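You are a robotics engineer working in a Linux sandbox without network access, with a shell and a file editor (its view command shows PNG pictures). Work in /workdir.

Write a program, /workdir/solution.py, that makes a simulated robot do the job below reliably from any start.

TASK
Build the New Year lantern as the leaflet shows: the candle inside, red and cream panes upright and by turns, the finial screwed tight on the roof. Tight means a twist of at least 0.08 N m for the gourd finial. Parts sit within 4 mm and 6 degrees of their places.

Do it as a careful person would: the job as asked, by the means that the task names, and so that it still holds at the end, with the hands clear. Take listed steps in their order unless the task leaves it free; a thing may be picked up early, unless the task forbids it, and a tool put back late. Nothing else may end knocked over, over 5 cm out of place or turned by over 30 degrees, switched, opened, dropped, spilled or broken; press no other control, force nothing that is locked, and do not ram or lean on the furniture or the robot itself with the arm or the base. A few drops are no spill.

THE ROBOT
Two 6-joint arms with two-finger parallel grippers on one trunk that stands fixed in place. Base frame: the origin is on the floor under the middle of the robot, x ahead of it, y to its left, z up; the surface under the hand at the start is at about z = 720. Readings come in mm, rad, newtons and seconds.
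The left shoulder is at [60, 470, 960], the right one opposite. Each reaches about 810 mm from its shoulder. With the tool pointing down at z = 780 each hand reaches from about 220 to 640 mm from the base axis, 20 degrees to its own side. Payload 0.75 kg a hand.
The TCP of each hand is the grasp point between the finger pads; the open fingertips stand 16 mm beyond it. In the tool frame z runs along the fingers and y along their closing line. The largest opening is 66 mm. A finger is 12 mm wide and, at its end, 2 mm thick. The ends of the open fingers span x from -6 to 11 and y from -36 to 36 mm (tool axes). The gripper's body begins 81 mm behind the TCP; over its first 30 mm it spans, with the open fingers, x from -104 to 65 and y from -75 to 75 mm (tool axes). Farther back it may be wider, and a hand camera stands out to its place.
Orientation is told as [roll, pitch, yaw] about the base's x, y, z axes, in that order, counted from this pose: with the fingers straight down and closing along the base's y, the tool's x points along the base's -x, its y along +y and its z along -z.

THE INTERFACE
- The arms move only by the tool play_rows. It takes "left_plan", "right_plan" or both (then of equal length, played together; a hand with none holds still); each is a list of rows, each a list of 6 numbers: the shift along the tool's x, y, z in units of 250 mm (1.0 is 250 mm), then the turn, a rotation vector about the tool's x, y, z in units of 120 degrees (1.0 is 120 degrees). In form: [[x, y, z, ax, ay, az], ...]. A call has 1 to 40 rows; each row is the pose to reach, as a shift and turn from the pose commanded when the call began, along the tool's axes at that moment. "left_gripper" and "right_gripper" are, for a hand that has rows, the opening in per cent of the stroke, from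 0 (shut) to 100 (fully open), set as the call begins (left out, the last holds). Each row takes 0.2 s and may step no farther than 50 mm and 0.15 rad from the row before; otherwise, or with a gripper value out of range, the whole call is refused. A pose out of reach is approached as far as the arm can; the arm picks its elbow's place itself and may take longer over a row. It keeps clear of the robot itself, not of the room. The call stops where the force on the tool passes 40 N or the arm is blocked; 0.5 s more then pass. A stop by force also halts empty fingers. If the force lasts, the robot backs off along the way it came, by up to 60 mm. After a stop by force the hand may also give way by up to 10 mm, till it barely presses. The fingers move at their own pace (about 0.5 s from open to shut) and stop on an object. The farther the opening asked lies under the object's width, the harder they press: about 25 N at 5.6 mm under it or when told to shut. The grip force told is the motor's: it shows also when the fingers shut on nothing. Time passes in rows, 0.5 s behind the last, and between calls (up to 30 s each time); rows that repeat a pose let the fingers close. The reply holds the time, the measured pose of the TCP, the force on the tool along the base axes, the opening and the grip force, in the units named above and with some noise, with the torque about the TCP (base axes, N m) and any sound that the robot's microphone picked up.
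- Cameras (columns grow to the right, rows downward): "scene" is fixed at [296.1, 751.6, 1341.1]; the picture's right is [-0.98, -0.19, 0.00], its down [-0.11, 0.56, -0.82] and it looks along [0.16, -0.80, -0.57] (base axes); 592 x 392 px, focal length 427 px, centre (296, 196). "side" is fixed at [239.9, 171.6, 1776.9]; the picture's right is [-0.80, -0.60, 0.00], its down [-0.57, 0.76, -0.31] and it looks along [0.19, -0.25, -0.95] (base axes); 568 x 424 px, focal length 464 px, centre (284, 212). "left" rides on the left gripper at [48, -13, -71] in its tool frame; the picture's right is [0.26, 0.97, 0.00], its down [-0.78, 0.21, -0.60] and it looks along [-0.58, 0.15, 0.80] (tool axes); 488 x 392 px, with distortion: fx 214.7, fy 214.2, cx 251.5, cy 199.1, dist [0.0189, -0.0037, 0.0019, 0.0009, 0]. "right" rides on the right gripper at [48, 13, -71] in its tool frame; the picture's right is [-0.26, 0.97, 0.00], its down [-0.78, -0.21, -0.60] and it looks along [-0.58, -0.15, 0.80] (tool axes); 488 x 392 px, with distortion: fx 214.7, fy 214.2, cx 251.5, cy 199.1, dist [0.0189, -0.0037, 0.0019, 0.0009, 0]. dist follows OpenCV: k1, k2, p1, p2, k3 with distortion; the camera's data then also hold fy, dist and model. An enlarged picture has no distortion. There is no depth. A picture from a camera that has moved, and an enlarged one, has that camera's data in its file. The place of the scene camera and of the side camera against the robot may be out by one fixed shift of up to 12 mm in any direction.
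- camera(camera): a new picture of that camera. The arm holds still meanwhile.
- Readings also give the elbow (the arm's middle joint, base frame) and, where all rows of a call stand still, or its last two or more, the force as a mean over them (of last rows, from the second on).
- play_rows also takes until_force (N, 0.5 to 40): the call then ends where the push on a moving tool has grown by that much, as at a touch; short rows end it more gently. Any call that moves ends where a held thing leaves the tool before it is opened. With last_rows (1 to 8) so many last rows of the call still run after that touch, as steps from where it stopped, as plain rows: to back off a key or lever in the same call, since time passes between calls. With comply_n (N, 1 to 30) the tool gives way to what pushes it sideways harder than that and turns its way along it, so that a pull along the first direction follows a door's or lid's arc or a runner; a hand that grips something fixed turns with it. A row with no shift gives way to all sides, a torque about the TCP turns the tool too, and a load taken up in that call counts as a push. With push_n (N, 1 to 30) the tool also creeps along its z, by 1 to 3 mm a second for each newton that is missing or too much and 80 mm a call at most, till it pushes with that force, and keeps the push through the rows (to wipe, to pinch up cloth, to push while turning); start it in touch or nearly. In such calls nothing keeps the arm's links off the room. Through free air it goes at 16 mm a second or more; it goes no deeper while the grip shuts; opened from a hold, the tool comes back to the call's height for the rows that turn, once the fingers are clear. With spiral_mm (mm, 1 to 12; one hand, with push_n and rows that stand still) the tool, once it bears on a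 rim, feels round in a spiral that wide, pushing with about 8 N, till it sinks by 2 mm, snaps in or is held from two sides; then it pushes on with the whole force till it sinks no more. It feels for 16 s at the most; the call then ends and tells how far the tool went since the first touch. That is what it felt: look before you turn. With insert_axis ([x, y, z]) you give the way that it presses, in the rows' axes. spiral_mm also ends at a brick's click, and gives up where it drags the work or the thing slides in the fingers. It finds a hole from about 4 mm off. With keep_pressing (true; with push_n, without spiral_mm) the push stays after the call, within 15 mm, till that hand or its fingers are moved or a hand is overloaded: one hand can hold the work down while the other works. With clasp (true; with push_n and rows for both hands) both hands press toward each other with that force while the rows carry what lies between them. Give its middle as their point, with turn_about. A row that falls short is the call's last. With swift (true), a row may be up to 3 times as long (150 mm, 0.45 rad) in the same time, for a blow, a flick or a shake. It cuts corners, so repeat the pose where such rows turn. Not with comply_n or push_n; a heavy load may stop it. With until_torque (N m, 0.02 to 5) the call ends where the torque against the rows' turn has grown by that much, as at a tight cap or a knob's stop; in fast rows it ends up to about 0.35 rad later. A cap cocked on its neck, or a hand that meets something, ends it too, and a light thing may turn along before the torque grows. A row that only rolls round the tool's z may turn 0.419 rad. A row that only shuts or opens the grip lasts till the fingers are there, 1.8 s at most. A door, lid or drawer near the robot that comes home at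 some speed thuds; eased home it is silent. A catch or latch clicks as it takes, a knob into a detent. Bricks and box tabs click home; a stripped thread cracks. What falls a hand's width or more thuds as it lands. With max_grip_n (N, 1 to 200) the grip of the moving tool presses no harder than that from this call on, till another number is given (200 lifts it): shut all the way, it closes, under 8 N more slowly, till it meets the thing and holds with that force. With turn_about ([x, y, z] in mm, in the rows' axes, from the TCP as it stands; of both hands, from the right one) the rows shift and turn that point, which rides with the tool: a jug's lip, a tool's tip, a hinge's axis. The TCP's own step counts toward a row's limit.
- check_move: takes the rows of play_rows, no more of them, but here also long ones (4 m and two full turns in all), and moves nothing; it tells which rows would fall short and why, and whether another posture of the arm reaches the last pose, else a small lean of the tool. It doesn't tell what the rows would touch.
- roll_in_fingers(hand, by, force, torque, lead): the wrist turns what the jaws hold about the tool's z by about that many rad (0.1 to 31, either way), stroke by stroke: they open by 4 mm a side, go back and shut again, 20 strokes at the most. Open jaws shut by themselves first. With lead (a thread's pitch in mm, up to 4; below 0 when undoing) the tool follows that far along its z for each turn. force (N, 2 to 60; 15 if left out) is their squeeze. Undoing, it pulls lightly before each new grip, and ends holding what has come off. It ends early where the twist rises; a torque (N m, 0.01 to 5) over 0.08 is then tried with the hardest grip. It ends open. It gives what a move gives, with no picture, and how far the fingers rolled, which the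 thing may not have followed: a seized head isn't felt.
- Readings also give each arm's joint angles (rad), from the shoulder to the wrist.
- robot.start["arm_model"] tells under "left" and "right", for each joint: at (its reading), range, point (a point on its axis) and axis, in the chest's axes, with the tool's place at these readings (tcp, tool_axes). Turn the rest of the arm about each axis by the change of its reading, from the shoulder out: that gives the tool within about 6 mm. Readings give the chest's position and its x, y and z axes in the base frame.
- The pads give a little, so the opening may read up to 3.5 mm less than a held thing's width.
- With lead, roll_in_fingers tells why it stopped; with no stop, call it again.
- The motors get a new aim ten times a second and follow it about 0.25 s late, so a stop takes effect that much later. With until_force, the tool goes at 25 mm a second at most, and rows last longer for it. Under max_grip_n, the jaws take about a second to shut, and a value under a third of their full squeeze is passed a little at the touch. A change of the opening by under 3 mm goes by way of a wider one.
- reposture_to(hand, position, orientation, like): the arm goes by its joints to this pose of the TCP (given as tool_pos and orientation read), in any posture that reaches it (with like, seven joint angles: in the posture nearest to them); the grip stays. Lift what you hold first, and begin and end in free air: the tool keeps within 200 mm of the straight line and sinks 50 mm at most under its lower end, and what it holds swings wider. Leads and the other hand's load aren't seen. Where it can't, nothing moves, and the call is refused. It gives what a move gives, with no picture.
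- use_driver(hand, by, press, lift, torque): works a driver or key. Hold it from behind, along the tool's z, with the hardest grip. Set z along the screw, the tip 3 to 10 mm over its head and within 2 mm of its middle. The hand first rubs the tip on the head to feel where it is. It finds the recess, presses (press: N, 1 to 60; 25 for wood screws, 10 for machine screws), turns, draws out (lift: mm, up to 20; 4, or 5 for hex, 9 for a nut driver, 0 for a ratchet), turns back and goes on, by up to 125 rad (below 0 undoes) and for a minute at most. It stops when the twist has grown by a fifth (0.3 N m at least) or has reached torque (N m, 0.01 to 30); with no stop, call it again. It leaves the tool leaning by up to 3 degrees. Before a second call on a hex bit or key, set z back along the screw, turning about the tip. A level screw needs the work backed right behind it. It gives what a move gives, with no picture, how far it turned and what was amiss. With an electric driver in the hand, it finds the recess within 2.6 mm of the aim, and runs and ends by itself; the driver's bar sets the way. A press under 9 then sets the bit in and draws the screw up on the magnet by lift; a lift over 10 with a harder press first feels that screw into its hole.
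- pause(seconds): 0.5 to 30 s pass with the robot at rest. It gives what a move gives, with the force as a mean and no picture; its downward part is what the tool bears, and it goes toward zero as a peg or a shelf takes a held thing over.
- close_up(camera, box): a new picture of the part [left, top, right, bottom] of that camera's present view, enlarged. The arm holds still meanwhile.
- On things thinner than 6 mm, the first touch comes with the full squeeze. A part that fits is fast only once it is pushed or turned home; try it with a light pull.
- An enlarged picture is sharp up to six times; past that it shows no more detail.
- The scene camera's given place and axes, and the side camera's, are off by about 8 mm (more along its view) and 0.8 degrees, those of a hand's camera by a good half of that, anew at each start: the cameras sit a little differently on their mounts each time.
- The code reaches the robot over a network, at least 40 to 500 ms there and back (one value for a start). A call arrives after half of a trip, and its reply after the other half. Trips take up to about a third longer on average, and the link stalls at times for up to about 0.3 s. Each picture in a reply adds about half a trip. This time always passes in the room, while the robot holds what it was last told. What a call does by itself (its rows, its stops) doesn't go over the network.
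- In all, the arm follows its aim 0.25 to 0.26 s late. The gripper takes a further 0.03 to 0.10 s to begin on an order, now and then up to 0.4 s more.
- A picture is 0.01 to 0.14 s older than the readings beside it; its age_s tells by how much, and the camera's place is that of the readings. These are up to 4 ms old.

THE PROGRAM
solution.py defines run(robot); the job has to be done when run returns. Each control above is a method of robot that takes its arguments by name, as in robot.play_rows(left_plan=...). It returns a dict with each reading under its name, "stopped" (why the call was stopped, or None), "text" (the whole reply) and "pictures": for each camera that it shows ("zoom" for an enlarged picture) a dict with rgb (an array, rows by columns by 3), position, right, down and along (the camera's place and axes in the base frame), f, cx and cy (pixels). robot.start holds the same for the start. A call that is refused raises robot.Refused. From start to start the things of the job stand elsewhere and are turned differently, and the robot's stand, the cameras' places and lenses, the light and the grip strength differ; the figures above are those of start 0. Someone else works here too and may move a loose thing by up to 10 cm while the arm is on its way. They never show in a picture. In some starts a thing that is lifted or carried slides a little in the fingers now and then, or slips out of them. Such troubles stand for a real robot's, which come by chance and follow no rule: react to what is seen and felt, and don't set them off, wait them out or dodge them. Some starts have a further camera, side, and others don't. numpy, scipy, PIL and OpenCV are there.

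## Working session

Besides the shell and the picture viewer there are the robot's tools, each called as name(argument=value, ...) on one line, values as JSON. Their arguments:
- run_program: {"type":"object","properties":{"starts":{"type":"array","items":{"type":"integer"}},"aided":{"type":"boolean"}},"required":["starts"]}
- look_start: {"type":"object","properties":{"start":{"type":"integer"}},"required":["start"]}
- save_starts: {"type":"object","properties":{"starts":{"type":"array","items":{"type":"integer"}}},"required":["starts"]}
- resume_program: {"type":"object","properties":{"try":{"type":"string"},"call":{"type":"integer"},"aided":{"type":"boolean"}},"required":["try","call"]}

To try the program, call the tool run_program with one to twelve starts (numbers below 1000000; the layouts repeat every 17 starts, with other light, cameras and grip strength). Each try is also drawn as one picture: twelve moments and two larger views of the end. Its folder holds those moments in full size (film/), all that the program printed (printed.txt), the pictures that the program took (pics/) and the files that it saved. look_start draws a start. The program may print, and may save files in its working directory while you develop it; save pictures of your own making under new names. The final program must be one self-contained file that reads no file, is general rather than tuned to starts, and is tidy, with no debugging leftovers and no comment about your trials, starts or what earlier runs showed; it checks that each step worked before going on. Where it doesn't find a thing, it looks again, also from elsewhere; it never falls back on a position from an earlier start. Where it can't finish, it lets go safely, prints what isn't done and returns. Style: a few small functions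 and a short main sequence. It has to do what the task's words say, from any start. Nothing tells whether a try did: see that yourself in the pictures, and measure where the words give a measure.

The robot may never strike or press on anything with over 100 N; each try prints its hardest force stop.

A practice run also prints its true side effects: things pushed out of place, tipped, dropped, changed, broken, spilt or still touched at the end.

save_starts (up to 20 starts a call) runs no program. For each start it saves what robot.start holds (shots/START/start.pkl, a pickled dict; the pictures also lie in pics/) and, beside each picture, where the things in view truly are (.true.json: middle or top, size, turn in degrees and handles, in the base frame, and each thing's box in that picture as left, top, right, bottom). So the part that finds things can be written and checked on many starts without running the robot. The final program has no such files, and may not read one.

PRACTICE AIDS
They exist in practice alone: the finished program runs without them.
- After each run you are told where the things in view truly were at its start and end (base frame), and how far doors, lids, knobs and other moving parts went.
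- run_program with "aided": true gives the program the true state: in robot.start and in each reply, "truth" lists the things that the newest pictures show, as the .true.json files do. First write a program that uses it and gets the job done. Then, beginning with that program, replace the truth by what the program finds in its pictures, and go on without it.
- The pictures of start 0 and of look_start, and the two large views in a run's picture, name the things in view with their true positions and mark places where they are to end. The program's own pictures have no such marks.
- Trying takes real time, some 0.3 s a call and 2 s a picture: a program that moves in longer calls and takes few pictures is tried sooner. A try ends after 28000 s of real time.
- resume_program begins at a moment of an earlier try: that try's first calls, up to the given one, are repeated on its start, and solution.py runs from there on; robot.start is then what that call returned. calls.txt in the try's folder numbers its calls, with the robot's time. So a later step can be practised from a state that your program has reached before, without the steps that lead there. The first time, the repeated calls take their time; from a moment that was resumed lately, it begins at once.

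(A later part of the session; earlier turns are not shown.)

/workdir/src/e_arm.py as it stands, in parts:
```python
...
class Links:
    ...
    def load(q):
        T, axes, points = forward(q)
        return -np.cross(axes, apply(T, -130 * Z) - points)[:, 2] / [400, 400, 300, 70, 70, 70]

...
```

```bash
cd /workdir && cat runs/038_start91/pics/741_zoom.json; echo; python3 - <<'E'
import json,glob,numpy as np
for s in (87,88,91):
    fs=sorted(glob.glob(f'runs/038_start{s}/pics/*_zoom.json'))
    print(s,len(fs))
    out=[]
    for f in fs[-70:]:
        j=json.load(open(f))
        out.append('%s:%s f%d'%(f.split('/')[-1][:3],np.round(j['position']).astype(int).tolist(),j['f']))
    print(' | '.join(out))
E
for s in 87 88; do awk '{print $2,$4}' runs/038_start$s/calls.txt | tail -n 230 | awk '{printf "%s ", substr($2,1,2)=="pl"?"r":substr($2,1,2)=="pa"?"p":substr($2,1,2)=="cl"?"C"int($1):"R"}'; echo; echo; done
```

```text
{"position": [162.7, 179.6, 1052.0], "right": [0.813, 0.5693, -0.122], "down": [0.29, -0.2144, 0.9328], "along": [0.5049, -0.7937, -0.3394], "f": 580.6, "cx": 228.2, "cy": 515.2, "age_s": 0.048}
87 289
493:[269, -159, 973] f606 | 494:[148, 193, 1061] f617 | 496:[259, -133, 968] f606 | 497:[148, 193, 1061] f562 | 498:[259, -133, 968] f607 | 499:[148, 193, 1061] f562 | 502:[570, 416, 832] f270 | 505:[569, 418, 802] f258 | 508:[569, 420, 846] f249 | 510:[275, 4, 968] f251 | 511:[120, -325, 1029] f456 | 513:[276, 4, 954] f258 | 514:[120, -325, 1029] f482 | 519:[278, 4, 965] f278 | 520:[120, -325, 1030] f509 | 523:[560, -331, 897] f384 | 525:[558, -332, 853] f319 | 527:[560, -332, 854] f321 | 531:[559, -332, 898] f303 | 533:[243, -124, 1029] f302 | 534:[143, 204, 1050] f652 | 536:[243, -121, 1017] f321 | 537:[143, 204, 1051] f702 | 543:[242, -121, 1050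] f385 | 544:[143, 204, 1051] f744 | 549:[432, -53, 863] f1069 | 552:[430, -55, 810] f813 | 555:[431, -55, 854] f777 | 557:[256, -109, 1063] f755 | 558:[144, 206, 1101] f596 | 560:[255, -109, 1053] f852 | 561:[144, 206, 1101] f633 | 563:[255, -110, 1054] f865 | 564:[144, 206, 1101] f633 | 570:[144, 206, 1101] f583 | 571:[240, -80, 1044] f839 | 579:[144, 206, 1101] f583 | 580:[305, -29, 1064] f1017 | 590:[144, 206, 1101] f583 | 591:[304, -28, 1064] f1036 | 599:[144, 205, 1101] f583 | 600:[304, -28, 1063] f1023 | 608:[144, 205, 1101] f583 | 609:[305, -27, 1062] f1018 | 619:[144, 205, 1101] f588 | 620:[305, -28, 1062] f1024 | 629:[144, 205, 1101] f587 | 630:[305, -27, 1061] f1036 | 657:[144, 205, 1101] f590 | 658:[282, -27, 1055] f998 | 728:[144, 206, 1101] f590 | 729:[336, -90, 1060] f976 | 789:[144, 206, 1101] f593 | 790:[337, -90, 1059] f976 | 795:[128, -311, 1048] f782 | 796:[154, 179, 1054] f705 | 797:[128, -311, 1048] f1078 | 799:[154, 179, 1055] f568 | 800:[128, -311, 1048] f768 | 801:[154, 179, 1055] f544 | 802:[128, -311, 1048] f719 | 803:[154, 179, 1055] f542 | 806:[128, -310, 1050] f782 | 807:[154, 178, 1055] f700 | 808:[128, -311, 1050] f1069 | 809:[154, 178, 1055] f559 | 810:[128, -311, 1049] f760 | 811:[154, 178, 1055] f533 | 812:[128, -311, 1049] f714 | 813:[154, 179, 1055] f531
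88 273
462:[156, 191, 1069] f853 | 463:[205, -50, 968] f605 | 464:[156, 191, 1069] f853 | 466:[231, -133, 969] f609 | 467:[156, 191, 1069] f700 | 468:[231, -133, 969] f605 | 469:[156, 191, 1069] f700 | 471:[233, -104, 969] f600 | 472:[156, 191, 1069] f600 | 473:[233, -104, 969] f597 | 474:[156, 191, 1069] f600 | 477:[510, 268, 835] f338 | 480:[511, 267, 803] f330 | 483:[510, 266, 848] f313 | 485:[201, -25, 968] f305 | 486:[122, -320, 1031] f457 | 487:[201, -25, 968] f325 | 488:[122, -320, 1031] f457 | 490:[203, -25, 961] f326 | 491:[122, -320, 1031] f465 | 497:[202, -26, 976] f355 | 498:[122, -320, 1032] f491 | 502:[572, -367, 900] f395 | 504:[571, -367, 855] f327 | 507:[570, -366, 896] f311 | 509:[271, -134, 1028] f309 | 510:[153, 205, 1060] f695 | 512:[271, -135, 1018] f329 | 513:[153, 205, 1060] f738 | 517:[270, -135, 1049] f393 | 518:[153, 205, 1060] f794 | 525:[420, -56, 867] f1063 | 527:[419, -57, 812] f826 | 530:[418, -57, 857] f784 | 533:[254, -104, 1063] f763 | 534:[153, 207, 1110] f630 | 536:[254, -105, 1052] f874 | 537:[153, 207, 1110] f681 | 543:[153, 207, 1110] f614 | 544:[239, -75, 1042] f784 | 553:[153, 207, 1110] f617 | 554:[304, -24, 1065] f1018 | 561:[153, 207, 1110] f621 | 562:[305, -24, 1065] f1023 | 569:[153, 207, 1110] f621 | 570:[304, -24, 1064] f1036 | 578:[153, 207, 1110] f625 | 579:[305, -24, 1063] f1028 | 587:[153, 207, 1110] f628 | 588:[304, -24, 1062] f1024 | 596:[153, 207, 1110] f628 | 597:[304, -24, 1061] f1023 | 663:[152, 207, 1111] f631 | 664:[285, -23, 1058] f999 | 669:[108, -344, 988] f788 | 670:[163, 178, 1065] f796 | 671:[108, -344, 988] f967 | 672:[163, 178, 1065] f562 | 673:[108, -344, 988] f709 | 674:[163, 178, 1065] f574 | 675:[108, -344, 988] f668 | 676:[163, 178, 1065] f568 | 679:[107, -344, 988] f785 | 680:[163, 178, 1064] f802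 | 681:[107, -344, 988] f962 | 682:[163, 178, 1064] f559 | 683:[107, -344, 988] f709 | 684:[163, 178, 1064] f577 | 685:[107, -344, 988] f664 | 686:[163, 178, 1064] f577
91 300
508:[343, 0, 950] f272 | 509:[130, -319, 1030] f461 | 514:[345, -2, 964] f281 | 515:[130, -319, 1031] f487 | 519:[548, -365, 896] f410 | 521:[550, -365, 854] f339 | 524:[549, -365, 898] f327 | 526:[252, -131, 1029] f321 | 527:[154, 205, 1045] f652 | 529:[252, -132, 1018] f342 | 530:[154, 205, 1045] f700 | 532:[251, -131, 1018] f342 | 533:[154, 205, 1045] f708 | 537:[252, -131, 1051] f411 | 538:[154, 205, 1045] f746 | 544:[417, -58, 866] f1069 | 546:[418, -57, 813] f893 | 549:[418, -56, 860] f846 | 551:[251, -112, 1064] f814 | 552:[153, 206, 1097] f603 | 554:[250, -110, 1054] f933 | 555:[153, 206, 1097] f644 | 559:[251, -109, 1053] f943 | 560:[153, 206, 1097] f652 | 562:[252, -111, 1055] f943 | 563:[153, 206, 1097] f640 | 569:[153, 206, 1097] f590 | 570:[237, -80, 1045] f893 | 579:[153, 206, 1097] f587 | 580:[303, -28, 1064] f1062 | 587:[154, 206, 1097] f590 | 588:[302, -28, 1063] f1062 | 596:[154, 206, 1097] f593 | 597:[302, -28, 1064] f1075 | 606:[154, 206, 1097] f593 | 607:[302, -29, 1062] f1062 | 616:[154, 206, 1097] f596 | 617:[302, -29, 1060] f1069 | 645:[154, 206, 1097] f596 | 646:[278, -27, 1059] f1075 | 672:[154, 206, 1097] f600 | 673:[278, -27, 1059] f1062 | 723:[154, 206, 1097] f604 | 724:[333, -86, 1058] f1062 | 730:[114, -347, 985] f834 | 731:[163, 179, 1052] f724 | 732:[114, -347, 985] f897 | 733:[163, 180, 1052] f533 | 734:[114, -347, 985] f723 | 735:[163, 180, 1052] f587 | 736:[114, -347, 985] f735 | 737:[163, 180, 1052] f700 | 738:[114, -347, 985] f989 | 739:[163, 180, 1052] f593 | 740:[114, -347, 985] f924 | 741:[163, 180, 1052] f580 | 744:[114, -347, 986] f818 | 745:[163, 178, 1052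] f755 | 746:[114, -347, 986] f896 | 747:[163, 178, 1052] f539 | 748:[114, -347, 986] f841 | 749:[163, 178, 1052] f528 | 750:[114, -347, 986] f717 | 751:[163, 178, 1052] f583 | 752:[114, -347, 986] f735 | 753:[163, 178, 1052] f700 | 754:[114, -347, 986] f988 | 755:[163, 178, 1052] f593 | 756:[114, -347, 986] f920 | 757:[163, 178, 1052] f579
C1149 r r r r r r r r C1167 C1168 r r r r r r r C1185 C1186 r r r r r r r C1203 C1204 r r r r r r r r C1223 C1224 r r r r r r r r C1243 C1244 r r r p p p r p p p r p p p r p p p r r r r r r r C1295 C1296 r r r p p p r p p p r p p p r p p p r r r R r p r p r p p p r p p p r p p p r p p p r p p p r p p p r p p p r p p p r p p p r p p p r r C1394 C1395 r r r p p p r p p p r p p p r p p p r r r R r p r p r p r p p p r p p p r p p p r p p p r p p p r p p p r p p p r r C1478 C1479 r r r r C1494 C1495 C1496 C1496 C1497 C1498 C1499 C1499 r r C1504 C1504 C1506 C1506 C1507 C1508 C1509 C1510 r r 

C841 C842 C842 r C853 C853 C854 C854 r C861 C862 C863 C864 r C870 C871 C871 C872 r C881 C882 C882 C883 r r C896 r C900 r r C905 r C914 C915 C916 C917 r C919 C920 r r r r r C931 C932 r r C947 r C951 r r C956 r C964 C965 r C968 C969 r r r C976 C977 r r r r r C1006 r C1010 r r C1015 r r C1028 C1029 r C1032 C1032 r r r r r C1042 C1044 r r r r r r r C1060 C1061 r r r r r r C1076 C1077 r r r r r r C1092 C1093 r r r r r r r C1110 C1111 r r r r r r C1126 C1127 r r r r r r r C1144 C1145 r r r p p p r p p p r p p p r p p p r r r r r R r p r p r p r p r R p p p r p p p r p p p r p p p r p p p r p p p r p p p r r C1247 C1248 r r r r C1263 C1264 C1265 C1266 C1267 C1267 C1268 C1269 r r C1273 C1274 C1275 C1276 C1276 C1277 C1278 C1279 r r 
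```

```bash
cd /workdir && cat > dev/sheet.py <<'E'
import sys,json,numpy as np,cv2
def warp(f,c,size=(230,260),scale=1.25):
    j=json.load(open(f+'.json')); im=cv2.imread(f+'.png')
    R=np.array([j['right'],j['down'],j['along']]); p=R@(np.array(c)-j['position'])
    u,v=j['f']*p[0]/p[2]+j['cx'],j['f']*p[1]/p[2]+j['cy']; k=j['f']/p[2]/scale
    M=np.array([[k,0,u-k*size[0]/2],[0,k,v-k*size[1]/2]])
    o=cv2.warpAffine(im,M,size,flags=cv2.WARP_INVERSE_MAP|cv2.INTER_CUBIC)
    o=np.clip(255*(o/255.)**0.7,0,255).astype(np.uint8)
    cv2.putText(o,f[-8:-5],(3,14),0,0.5,(0,255,0),1); return o
rows=[]
for s,c,ids in [(91,(288,-76,850),[527,538,552,569,616,645,672,723]),(88,(292,-74,850),[486,498,510,518,534,543,596,663]),(87,(291,-78,850),[511,520,534,544,558,629,728,789])]:
    rows.append(np.hstack([warp(f'runs/038_start{s}/pics/{i:03d}_zoom',c) for i in ids]))
cv2.imwrite('tmp/sheet.png',np.vstack(rows))
E
python3 dev/sheet.py
```

```text
(no output)
```

View /workdir/tmp/sheet.png

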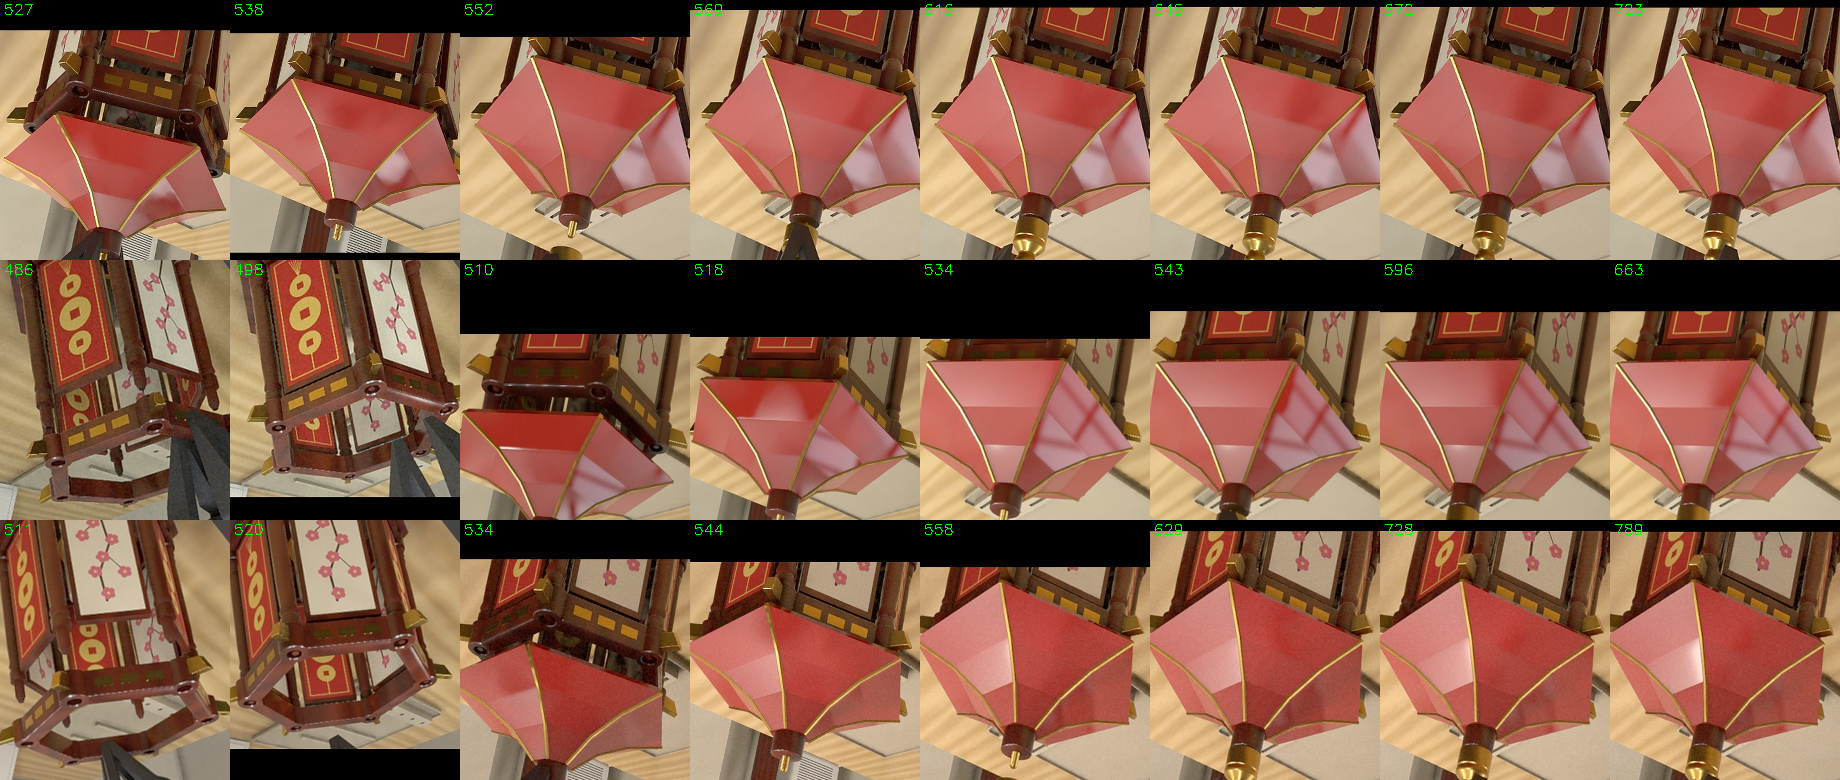

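```bash
cd /workdir && python3 - <<'E'
import cv2,numpy as np,json
exec(open('dev/sheet.py').read().split('rows=[]')[0])
ids=[563,569,587,606,616,645,672,723]
a=[warp(f'runs/038_start91/pics/{i:03d}_zoom',(288,-76,870),(440,150),2.4)[:] for i in ids]
a=[warp(f'runs/038_start91/pics/{i:03d}_zoom',(259,-19,868),(440,170),3.0) for i in ids]
b=[warp(f'runs/038_start91/pics/{i:03d}_zoom',(288,-77,955),(220,300),5.0) for i in ids]
top=np.vstack([np.hstack(a[:4]),np.hstack(a[4:])])
cv2.imwrite('tmp/sheet.png',np.vstack([top,np.hstack(b)]))
E
python3 dev/t_tight.py 036 2>&1 | tail -n 40 | cut -c1-260; cat dev/t_tight.py | head -40; cat dev/hooks.py | head -70
```

```text
start70 H [75.54, 74.89, 74.13, 73.35, 72.52, 71.65, 70.81, 70.13, 70.0] idle [0.01, -0.01, -0.04, 0.03] load [0.13, 0.15, 0.17, 0.17] lag [4, 7, 14, 15, 16, 14] grip 24.4
start71 H [75.6, 74.86, 74.01, 73.21, 72.44, 71.57, 70.71, 70.0] idle [0.06, 0.05, 0.02, 0.05] load [0.14, 0.16, 0.19] lag [5, 4, 17, 18, 15] grip 30.0
start72 H [75.66, 74.83, 73.94, 73.07, 72.35, 71.42, 70.67, 70.11, 70.02] idle [0.02, 0.03, 0.05, 0.04] load [0.15, 0.17, 0.2] lag [7, 9, 14, 11, 16] grip 32.9
start73 H [75.44, 74.77, 73.96, 73.1, 72.21, 71.38, 70.61, 69.93, 69.91] idle [0.0, 0.04, 0.05, 0.07] load [0.13, 0.11, 0.13, 0.15, 0.13, 0.16, 0.16, 0.16] lag [11, 6, 13, 12, 16, 11, 15, 11, 18, 15] grip 34.0
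start74 H [75.6, 74.8, 74.06, 73.18, 72.32, 71.47, 70.67, 70.03, 69.92] idle [0.05, 0.02, 0.03, -0.02] load [0.07, 0.05, 0.05, 0.1, 0.13, 0.16, 0.15, 0.13, 0.19, 0.17] lag [6, 4, 10, 7, 4, 10, 15, 10, 12, 15, 10, 18] grip 33.5
start75 H [75.61, 74.8, 73.94, 73.08, 72.34, 71.49, 70.62, 69.95, 69.99] idle [0.06, 0.05, 0.0, 0.08] load [0.14, 0.14, 0.19, 0.19, 0.17, 0.13] lag [4, 6, 12, 14, 14, 15, 9, 15] grip 28.0
start76 H [75.79, 74.79, 73.92, 73.1, 72.25, 71.32, 70.61, 69.84, 70.01] idle [-0.02, 0.02, 0.02, 0.02] load [0.12, 0.1, 0.17, 0.13, 0.15] lag [10, 2, 10, 10, 13, 6, 10] grip 21.3
start77 H [75.2, 74.55, 73.74, 73.01, 72.19, 71.27, 70.61, 70.01, 69.97] idle [0.01, 0.07, 0.03, 0.04] load [0.1, 0.15, 0.17, 0.11, 0.14, 0.15, 0.15, 0.18, 0.18, 0.2] lag [4, 2, 12, 18, 8, 11, 16, 11, 12, 14, 17, 15] grip 27.1
start78 H [76.16, 74.96, 74.12, 73.32, 72.57, 71.58, 70.8, 70.2, 70.12] idle [0.03, 0.01, 0.03, 0.03] load [0.14, 0.15, 0.17, 0.19, 0.13, 0.18, 0.12] lag [9, 6, 12, 12, 11, 12, 13, 17, 16] grip 24.8
start79 H [75.74, 74.8, 73.92, 73.11, 72.35, 71.53, 70.7, 69.94, 70.06] idle [-0.01, 0.01, 0.0, 0.01] load [0.15, 0.17, 0.18] lag [5, 6, 11, 11, 15] grip 25.9
start80 H [75.61, 74.89, 73.99, 73.17, 72.37, 71.52, 70.68, 69.92, 69.97] idle [0.03, 0.0, 0.01, 0.04] load [0.14, 0.19, 0.2] lag [3, 5, 13, 15, 18] grip 26.9
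start81 H [75.49, 74.74, 73.91, 73.02, 72.18, 71.38, 70.47, 69.81, 69.96] idle [0.03, 0.04, 0.0, 0.0] load [0.18, 0.15, 0.24] lag [1, 10, 16, 8, 16] grip 33.1
import sys,glob,re,numpy as np
for r in sorted(glob.glob('/workdir/runs/%s*'%sys.argv[1])):
    L=open(r+'/log.txt').read().split('\n'); H=[float(re.findall(r'-?\d+\.\d*',l.split('FINIAL on roof')[1])[2]) for l in L if 'FINIAL on roof' in l]
    tw=[(float(l.split(' w ')[1].split()[0]),float(re.findall(r'-?\d+\.\d*',l.split('torque')[1])[2]),float(l.split('lag')[1].split()[0]),float(l.split('grip')[1])) for l in L if 'roll 0.03' in l]
    i=max(k for k,t in enumerate(tw) if t[0]>30)
    print(r[-7:],'H',H,'idle',[t[1] for t in tw[i-3:i+1]],'load',[t[1] for t in tw[i+1:]],'lag',[round(t[2]) for t in tw[i-1:]],'grip',tw[-1][3])


# ================================================================ DEV HOOKS
import pickle, time, os, sys
np.set_printoptions(precision=2, suppress=True, linewidth=200)
_LOG = open('log.txt', 'w'); _N = [0, 0]; _TRUTH = {}; _CLOCK = [0]
def _real():
    os.utime('log.txt'); return os.path.getmtime('log.txt') - _T0
_T0 = os.path.getmtime('log.txt')
def log(*a):
    print('[%d %.0f %.0f]' % (_N[0], _CLOCK[0], _real()), *a, file=_LOG, flush=True)
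def wrap(a, period=2 * np.pi): return (a + period / 2) % period - period / 2
def six(e): return '%s %s' % (e[:3].round(1), (e[3:] / DEG).round(1))
class Spy:
    def __init__(s, r): s.r = r; s.start = r.start; s.Refused = r.Refused
    def __getattr__(s, k):
        if k in ('r',) or k.startswith('__'): raise AttributeError(k)
        f = getattr(s.r, k)
        def g(**kw):
            out = f(**kw); _N[0] += 1; _CLOCK[0] = out.get('clock', _CLOCK[0])
            if out.get('truth'):
                _TRUTH['last'] = out['truth']
                with open('truth.pkl', 'ab') as fh: pickle.dump((_N[0], _CLOCK[0], out['truth']), fh)
            if out.get('stopped'): log('STOPPED', k, out['stopped'])
            if k not in ('close_up', 'camera'):
                t = out['text']
                for line in t.split('\n'):
                    if line and 'joints allow' not in line and not line.startswith(('clock', 'left_', 'right_', 'chest', 'truth')): log('   text:', line[:300])
            return out
        return g
def bgr(v): return (255 * (np.clip(v.image[:, :, ::-1], 0, 255) / 255.) ** 0.7).astype(np.uint8)
os.makedirs('ov', exist_ok=True)
_track, _last = track, {}
def track(view, shape, T, spread, blockers):
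    out = _track(view, shape, T, spread, blockers)
    _last.update(view=view, shape=shape, T=T, spread=spread, blockers=blockers, out=out)
    return out
def overlay(tag):
    v, out = _last['view'], _last['out']; im = bgr(v)
    line = Outline(v, _last['shape'], out[0], _last['blockers'])
    for q in line.uv: cv2.circle(im, (int(q[0] * 16), int(q[1] * 16)), 10, (0, 255, 0), -1, cv2.LINE_AA, 4)
    cv2.putText(im, '%d %s %.2f' % (_N[0], tag, out[1]), (4, 385), 0, .55, (0, 0, 0), 3); cv2.putText(im, '%d %s %.2f' % (_N[0], tag, out[1]), (4, 385), 0, .55, (0, 255, 255), 1)
    _N[1] += 1; cv2.imwrite('ov/%04d_%d.jpg' % (_N[0], _N[1]), im, [1, 88])
    with open('fits.pkl', 'ab') as f:
        pickle.dump(dict(n=_N[0], tag=tag, T=_last['T'], spread=_last['spread'], out=out, bl=[(getattr(b[0], 'tag', None), b[1], b[2]) for b in _last['blockers']]), f)
    return line.amount
_gs = gripper_shape
def gripper_shape(o, c=0):
    s = _gs(o, c); s.tag = ('grip', o, c); return s
for _k in BASE, CANDLE, POST, RED, CREAM, CROWN, ROOF, FINIAL: _k.shape.tag = _k.name
RACK.tag = 'rack'; FALLEN.shape.tag = 'fallen'
def wrapm(cls, name):
    def deco(f):
        old = getattr(cls, name)
        setattr(cls, name, lambda *a, **k: f(old, *a, **k))
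    return deco
def nm(s, t): return '%s%d' % (t.kind.name, s.things.index(t))
@wrapm(Scene, 'measure')
def _(old, s, arm, view, thing, *a, **k):
    sc = old(s, arm, view, thing, *a, **k); am = overlay(arm.side[0] + ' ' + nm(s, thing))
    log('    measure', arm.side[0], nm(s, thing), 'score %.2f amount %d f %d' % (sc, am, view.f), 'moved', six(between(_last['T'], _last['out'][0])), 'sd', six(np.sqrt(np.diag(_last['spread']))))
    return sc
@wrapm(Scene, 'look_at_fingers')
def _(old, s, arm):
    ok = old(s, arm); overlay('fingers'); log('fingers', arm.side, '%.2f' % _last['out'][1], arm.camera.T[:3, 3]); return ok
@wrapm(Scene, 'confirm')
def _(old, s, arm, kind, T):
    thing = s.missing(kind)[0]; n = _N[0]; ok = old(s, arm, kind, T)
    if _N[0] > n: overlay('confirm %s %s' % (thing.kind.name, ok)); log('  confirm', thing.kind.name, T[:3, 3], ok, '%.2f' % _last['out'][1], thing.pose[:3, 3] if ok else '', 'FALLEN %.0f' % (heading(thing.pose[:, 0]) / DEG) if kind is FALLEN else '')
    return ok
```

View /workdir/tmp/sheet.png

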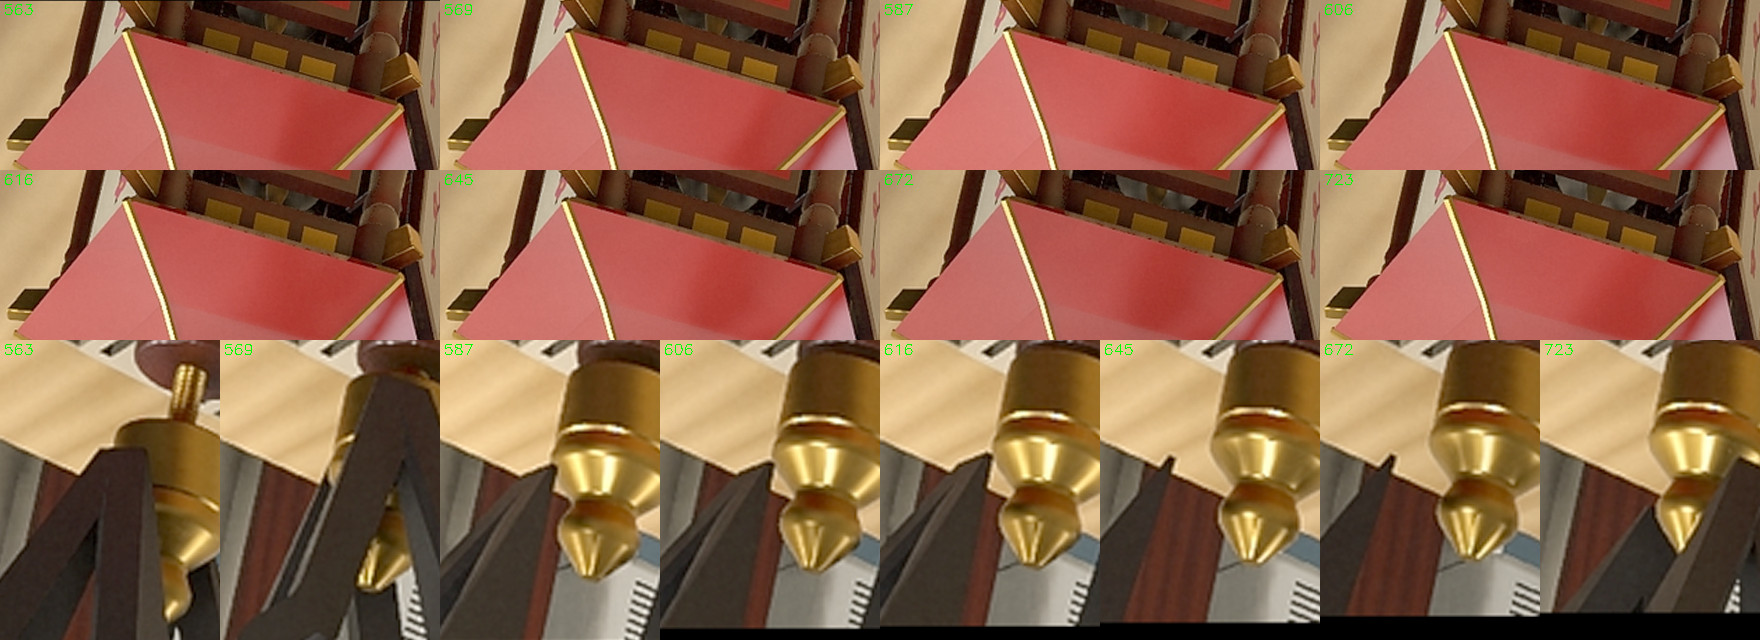

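```bash
cd /workdir && python3 - <<'E'
import cv2,numpy as np,json
exec(open('dev/sheet.py').read().split('rows=[]')[0])
ids=[538,552,563,569,579,587,596,606,616,645,672,723]
a=[warp(f'runs/038_start91/pics/{i:03d}_zoom',(270,-40,850),(440,200),2.2) for i in ids]
cv2.imwrite('tmp/sheet.png',np.vstack([np.hstack(a[i:i+4]) for i in (0,4,8)]))
E
sed -n 505,575p runs/038_start91/calls.txt | awk '{printf "%s:%s:%s ", $1,$2,substr($4,1,2)}'; echo; cat src/d_world.py | sed -n 1,86p; grep -n "FROM_ABOVE\|WAY_IN\|FINIAL =" src/*.py | head
```

```text
505:896.1:pl 506:897.6:pl 507:899.0:pl 508:899.0:cl 509:899.2:cl 510:900.9:pl 511:900.9:cl 512:901.1:cl 513:903.5:pl 514:904.8:pl 515:906.8:pl 516:908.2:pl 517:909.6:pl 518:909.7:cl 519:910.4:cl 520:913.1:pl 521:915.1:pl 522:916.5:pl 523:917.9:pl 524:921.8:pl 525:923.2:pl 526:924.6:pl 527:924.6:cl 528:925.3:cl 529:928.8:pl 530:930.2:pl 531:931.6:pl 532:935.0:pl 533:936.4:pl 534:937.8:pl 535:937.9:cl 536:938.6:cl 537:942.1:pl 538:943.5:pl 539:944.9:pl 540:946.3:pl 541:950.1:pl 542:951.5:pl 543:952.9:pl 544:952.9:cl 545:953.7:cl 546:957.2:pl 547:958.6:pl 548:960.0:pl 549:961.6:pl 550:963.0:pl 551:966.8:pl 552:968.2:pl 553:969.6:pl 554:969.6:cl 555:970.4:cl 556:974.0:pl 557:975.4:pl 558:976.8:pl 559:978.2:pl 560:982.0:pl 561:983.4:pl 562:984.8:pl 563:985.0:cl 564:985.7:cl 565:989.4:pl 566:990.8:pl 567:992.2:pl 568:993.0:pl 569:994.1:pa 570:995.2:pa 571:996.2:pa 572:997.0:pl 573:998.1:pa 574:999.2:pa 575:1000.3:pa 


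# ---------------------------------------------------------------- what is known, and how well

def doubt(shift, turn):
    """Standard deviations of a pose, from mm and degrees (one number or three of each)."""
    return np.r_[np.ones(3) * shift, np.ones(3) * turn * DEG]


class Filter:
    """A Kalman filter over the small errors of all frames."""
    SIZE = 162

    def __init__(self):
        self.P, self.frames, self.used = np.zeros((self.SIZE, self.SIZE)), [], 0

    def enrol(self, frame, size):
        self.frames.append(frame)
        self.used += size
        return slice(self.used - size, self.used)

    def relate(self, a, b):
        """Frame b's pose in a's axes, how it depends on the errors, and its covariance."""
        (Ta, Ja), (Tb, Jb) = locate(a), locate(b)
        T = inv(Ta) @ Tb
        J = Jb - adjoint(inv(T)) @ Ja
        return T, J, J @ self.P @ J.T

    def correct(self, a, b, found, info, noise):
        """Takes in that b was fitted at this pose in a's axes."""
        T, J, spread = self.relate(a, b)
        spread, gain = spread + noise, self.P @ J.T
        miss = between(T, found)
        self.absorb(gain @ np.linalg.solve(spread, miss))
        rest = between(self.relate(a, b)[0], found) - noise @ np.linalg.solve(spread, miss)
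        self.absorb(gain @ np.linalg.solve(spread, rest))
        self.P -= gain @ np.linalg.solve(np.eye(6) + info @ spread, info) @ gain.T
        self.P = (self.P + self.P.T) / 2

    def absorb(self, step):
        for frame in self.frames:
            frame.absorb(step[frame.slot])


def locate(frame):
    """A frame's pose in the base frame (None is that frame itself), and how it depends on the errors."""
    return frame.locate() if frame else (pose(), np.zeros((6, Filter.SIZE)))


class Frame:
    """A pose T in the axes of a parent frame (of the robot's base, if it has none)."""

    def __init__(self, known, parent, T, sigmas):
        self.known, self.slot = known, known.enrol(self, 6)
        self.put(parent, T, sigmas)

    def put(self, parent, T, sigmas, pivot=None):
        """Forgets all about the frame and sets it anew."""
        self.parent, self.T = parent, T
        self.known.P[self.slot] = self.known.P[:, self.slot] = 0
        self.blur(sigmas, pivot)

    def blur(self, sigmas, pivot=None):
        """Adds doubt, about the frame itself or a pivot given in the parent's axes."""
        A = adjoint(inv(self.T) @ (self.T if pivot is None else pivot)) * sigmas
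        self.known.P[self.slot, self.slot] += A @ A.T

    def hang(self, parent):
        """Changes the parent and keeps what is known."""
        self.T, J, _ = self.known.relate(parent, self)
        self.parent, P = parent, self.known.P
        P[self.slot] = J @ P
        P[:, self.slot] = P @ J.T

    def absorb(self, step):
        self.T = self.T @ nudge(step)

    def locate(self):
        T, J = locate(self.parent)
        J = adjoint(inv(self.T)) @ J
        J[:, self.slot] += np.eye(6)
        return T @ self.T, J

    @property
    def pose(self):
        return self.parent.pose @ self.T if self.parent else self.T
src/f_look.py:30:FINIAL = Kind('finial', finial_shape(pose()), ROUND, 'gold', lathe([(5, 6), (5, 16)], 4), 3, 0.5, None, [24.6, 15], 42,
src/f_look.py:37:WAY_IN = {'candle': Way(7, 1.6, 22), 'post': Way(17, 1.8, 32), 'red pane': Way(18, 1.6, 156), 'cream pane': Way(18, 1.6, 156),
src/f_look.py:43:FROM_ABOVE = [grasp((-PAD[0], 0, 10), 0)]   # the finial on the axis about which the wrist rolls
src/h_job.py:196:        thing, (depth, _, rise) = arm.held, WAY_IN[arm.held.kind.name]
src/h_job.py:210:        depth, slack, _ = WAY_IN[arm.held.kind.name]
src/h_job.py:327:        rise = WAY_IN[thing.kind.name].rise
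src/h_job.py:375:        return self.choose(self.right, [T @ FROM_ABOVE[0] for T in all_ways(spot)], 50, FINIAL.opening, self.finial)[0]
src/h_job.py:412:        if not self.take(arm, finial, self.plan_grasp(arm, finial, FROM_ABOVE, [self.roof.pose @ seat], 20)):
```

View /workdir/tmp/sheet.png

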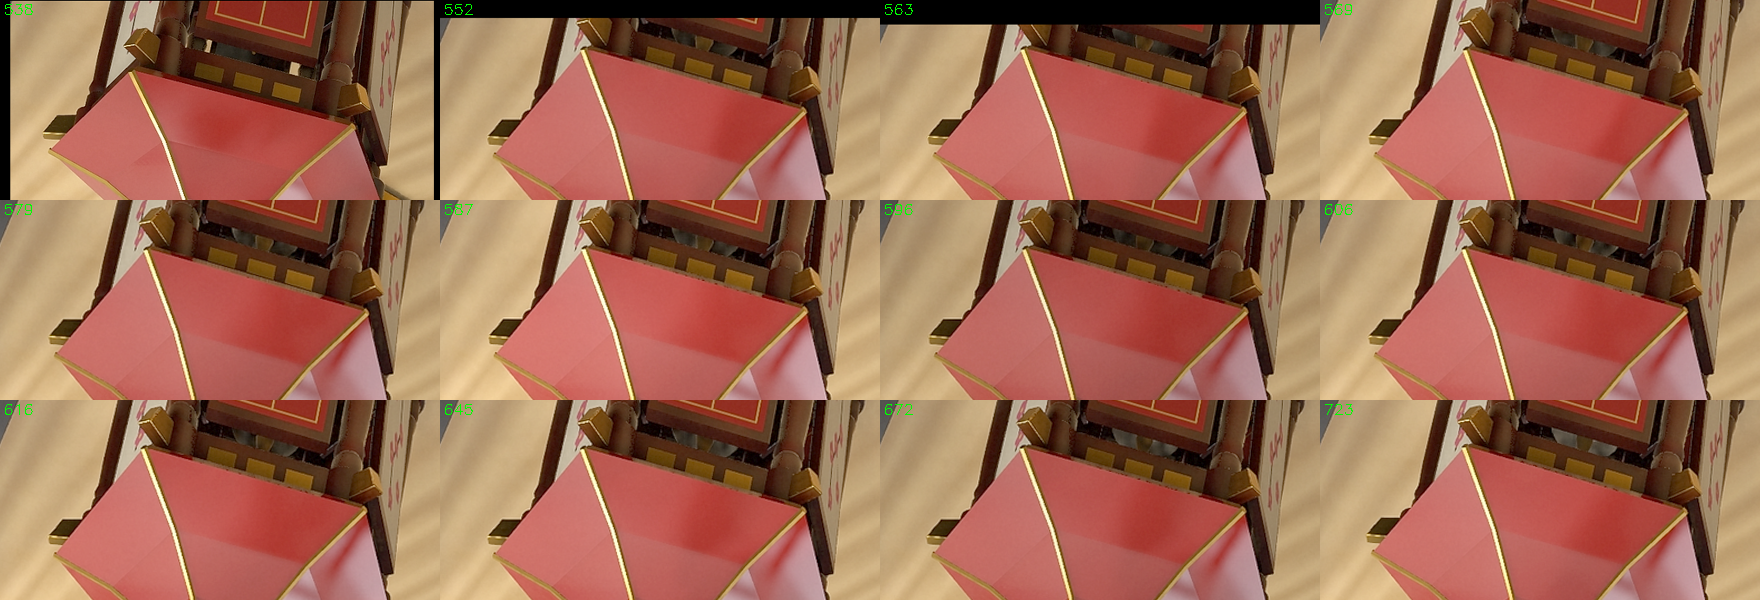

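```bash
cd /workdir && python3 - <<'E'
import cv2,numpy as np,json,glob
def sheet(s,lo,hi,name):
    fs=[f for f in sorted(glob.glob(f'runs/038_start{s}/pics/*_zoom.png')) if lo<=int(f.split('/')[-1][:3])<=hi]
    ims=[]
    for f in fs:
        im=cv2.imread(f); im=np.clip(255*(im/255.)**0.7,0,255).astype(np.uint8); im=cv2.resize(im,(366,294),interpolation=cv2.INTER_AREA)[::-1,::-1].copy()
        cv2.putText(im,f.split('/')[-1][:3],(3,16),0,0.6,(0,255,0),2); ims.append(im)
    ims+= [np.zeros_like(ims[0])]*(-len(ims)%5)
    cv2.imwrite(name,np.vstack([np.hstack(ims[i:i+5]) for i in range(0,len(ims),5)])); print(len(fs))
sheet(91,476,538,'tmp/sheet.png')
E
sed -n 405,480p runs/038_start91/calls.txt | awk '{printf "%s:%s:%s ", $1,$2,substr($4,1,2)}'
```

```text
35
405:716.6:cl 406:717.1:cl 407:717.3:cl 408:717.9:cl 409:723.6:pl 410:723.7:cl 411:724.3:cl 412:724.5:cl 413:725.1:cl 414:733.7:pl 415:733.8:cl 416:734.3:cl 417:734.5:cl 418:735.0:cl 419:740.5:pl 420:740.6:cl 421:741.2:cl 422:744.8:pl 423:746.2:pl 424:750.6:pl 425:752.0:pl 426:752.1:cl 427:752.7:cl 428:753.0:cl 429:753.6:cl 430:759.4:pl 431:759.5:cl 432:759.9:cl 433:760.2:cl 434:760.7:cl 435:766.9:pl 436:767.0:cl 437:767.6:cl 438:767.9:cl 439:768.5:cl 440:774.4:pl 441:780.8:pl 442:780.9:cl 443:783.2:pl 444:783.3:cl 445:785.0:pl 446:785.1:cl 447:786.8:pl 448:789.3:pl 449:789.6:cl 450:798.6:pl 451:798.8:cl 452:799.0:cl 453:799.7:cl 454:800.5:cl 455:802.7:pl 456:802.8:cl 457:803.2:cl 458:804.8:pl 459:804.9:cl 460:805.3:cl 461:807.6:pl 462:809.4:pl 463:810.8:pl 464:813.0:pl 465:813.1:cl 466:813.3:cl 467:819.8:pl 468:827.4:pl 469:827.5:cl 470:830.2:pl 471:830.3:cl 472:831.8:pl 473:834.4:pl 474:834.5:cl 475:842.1:pl 476:842.2:cl 477:842.4:cl 478:844.6:pl 479:844.7:cl 480:844.9:cl 
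```

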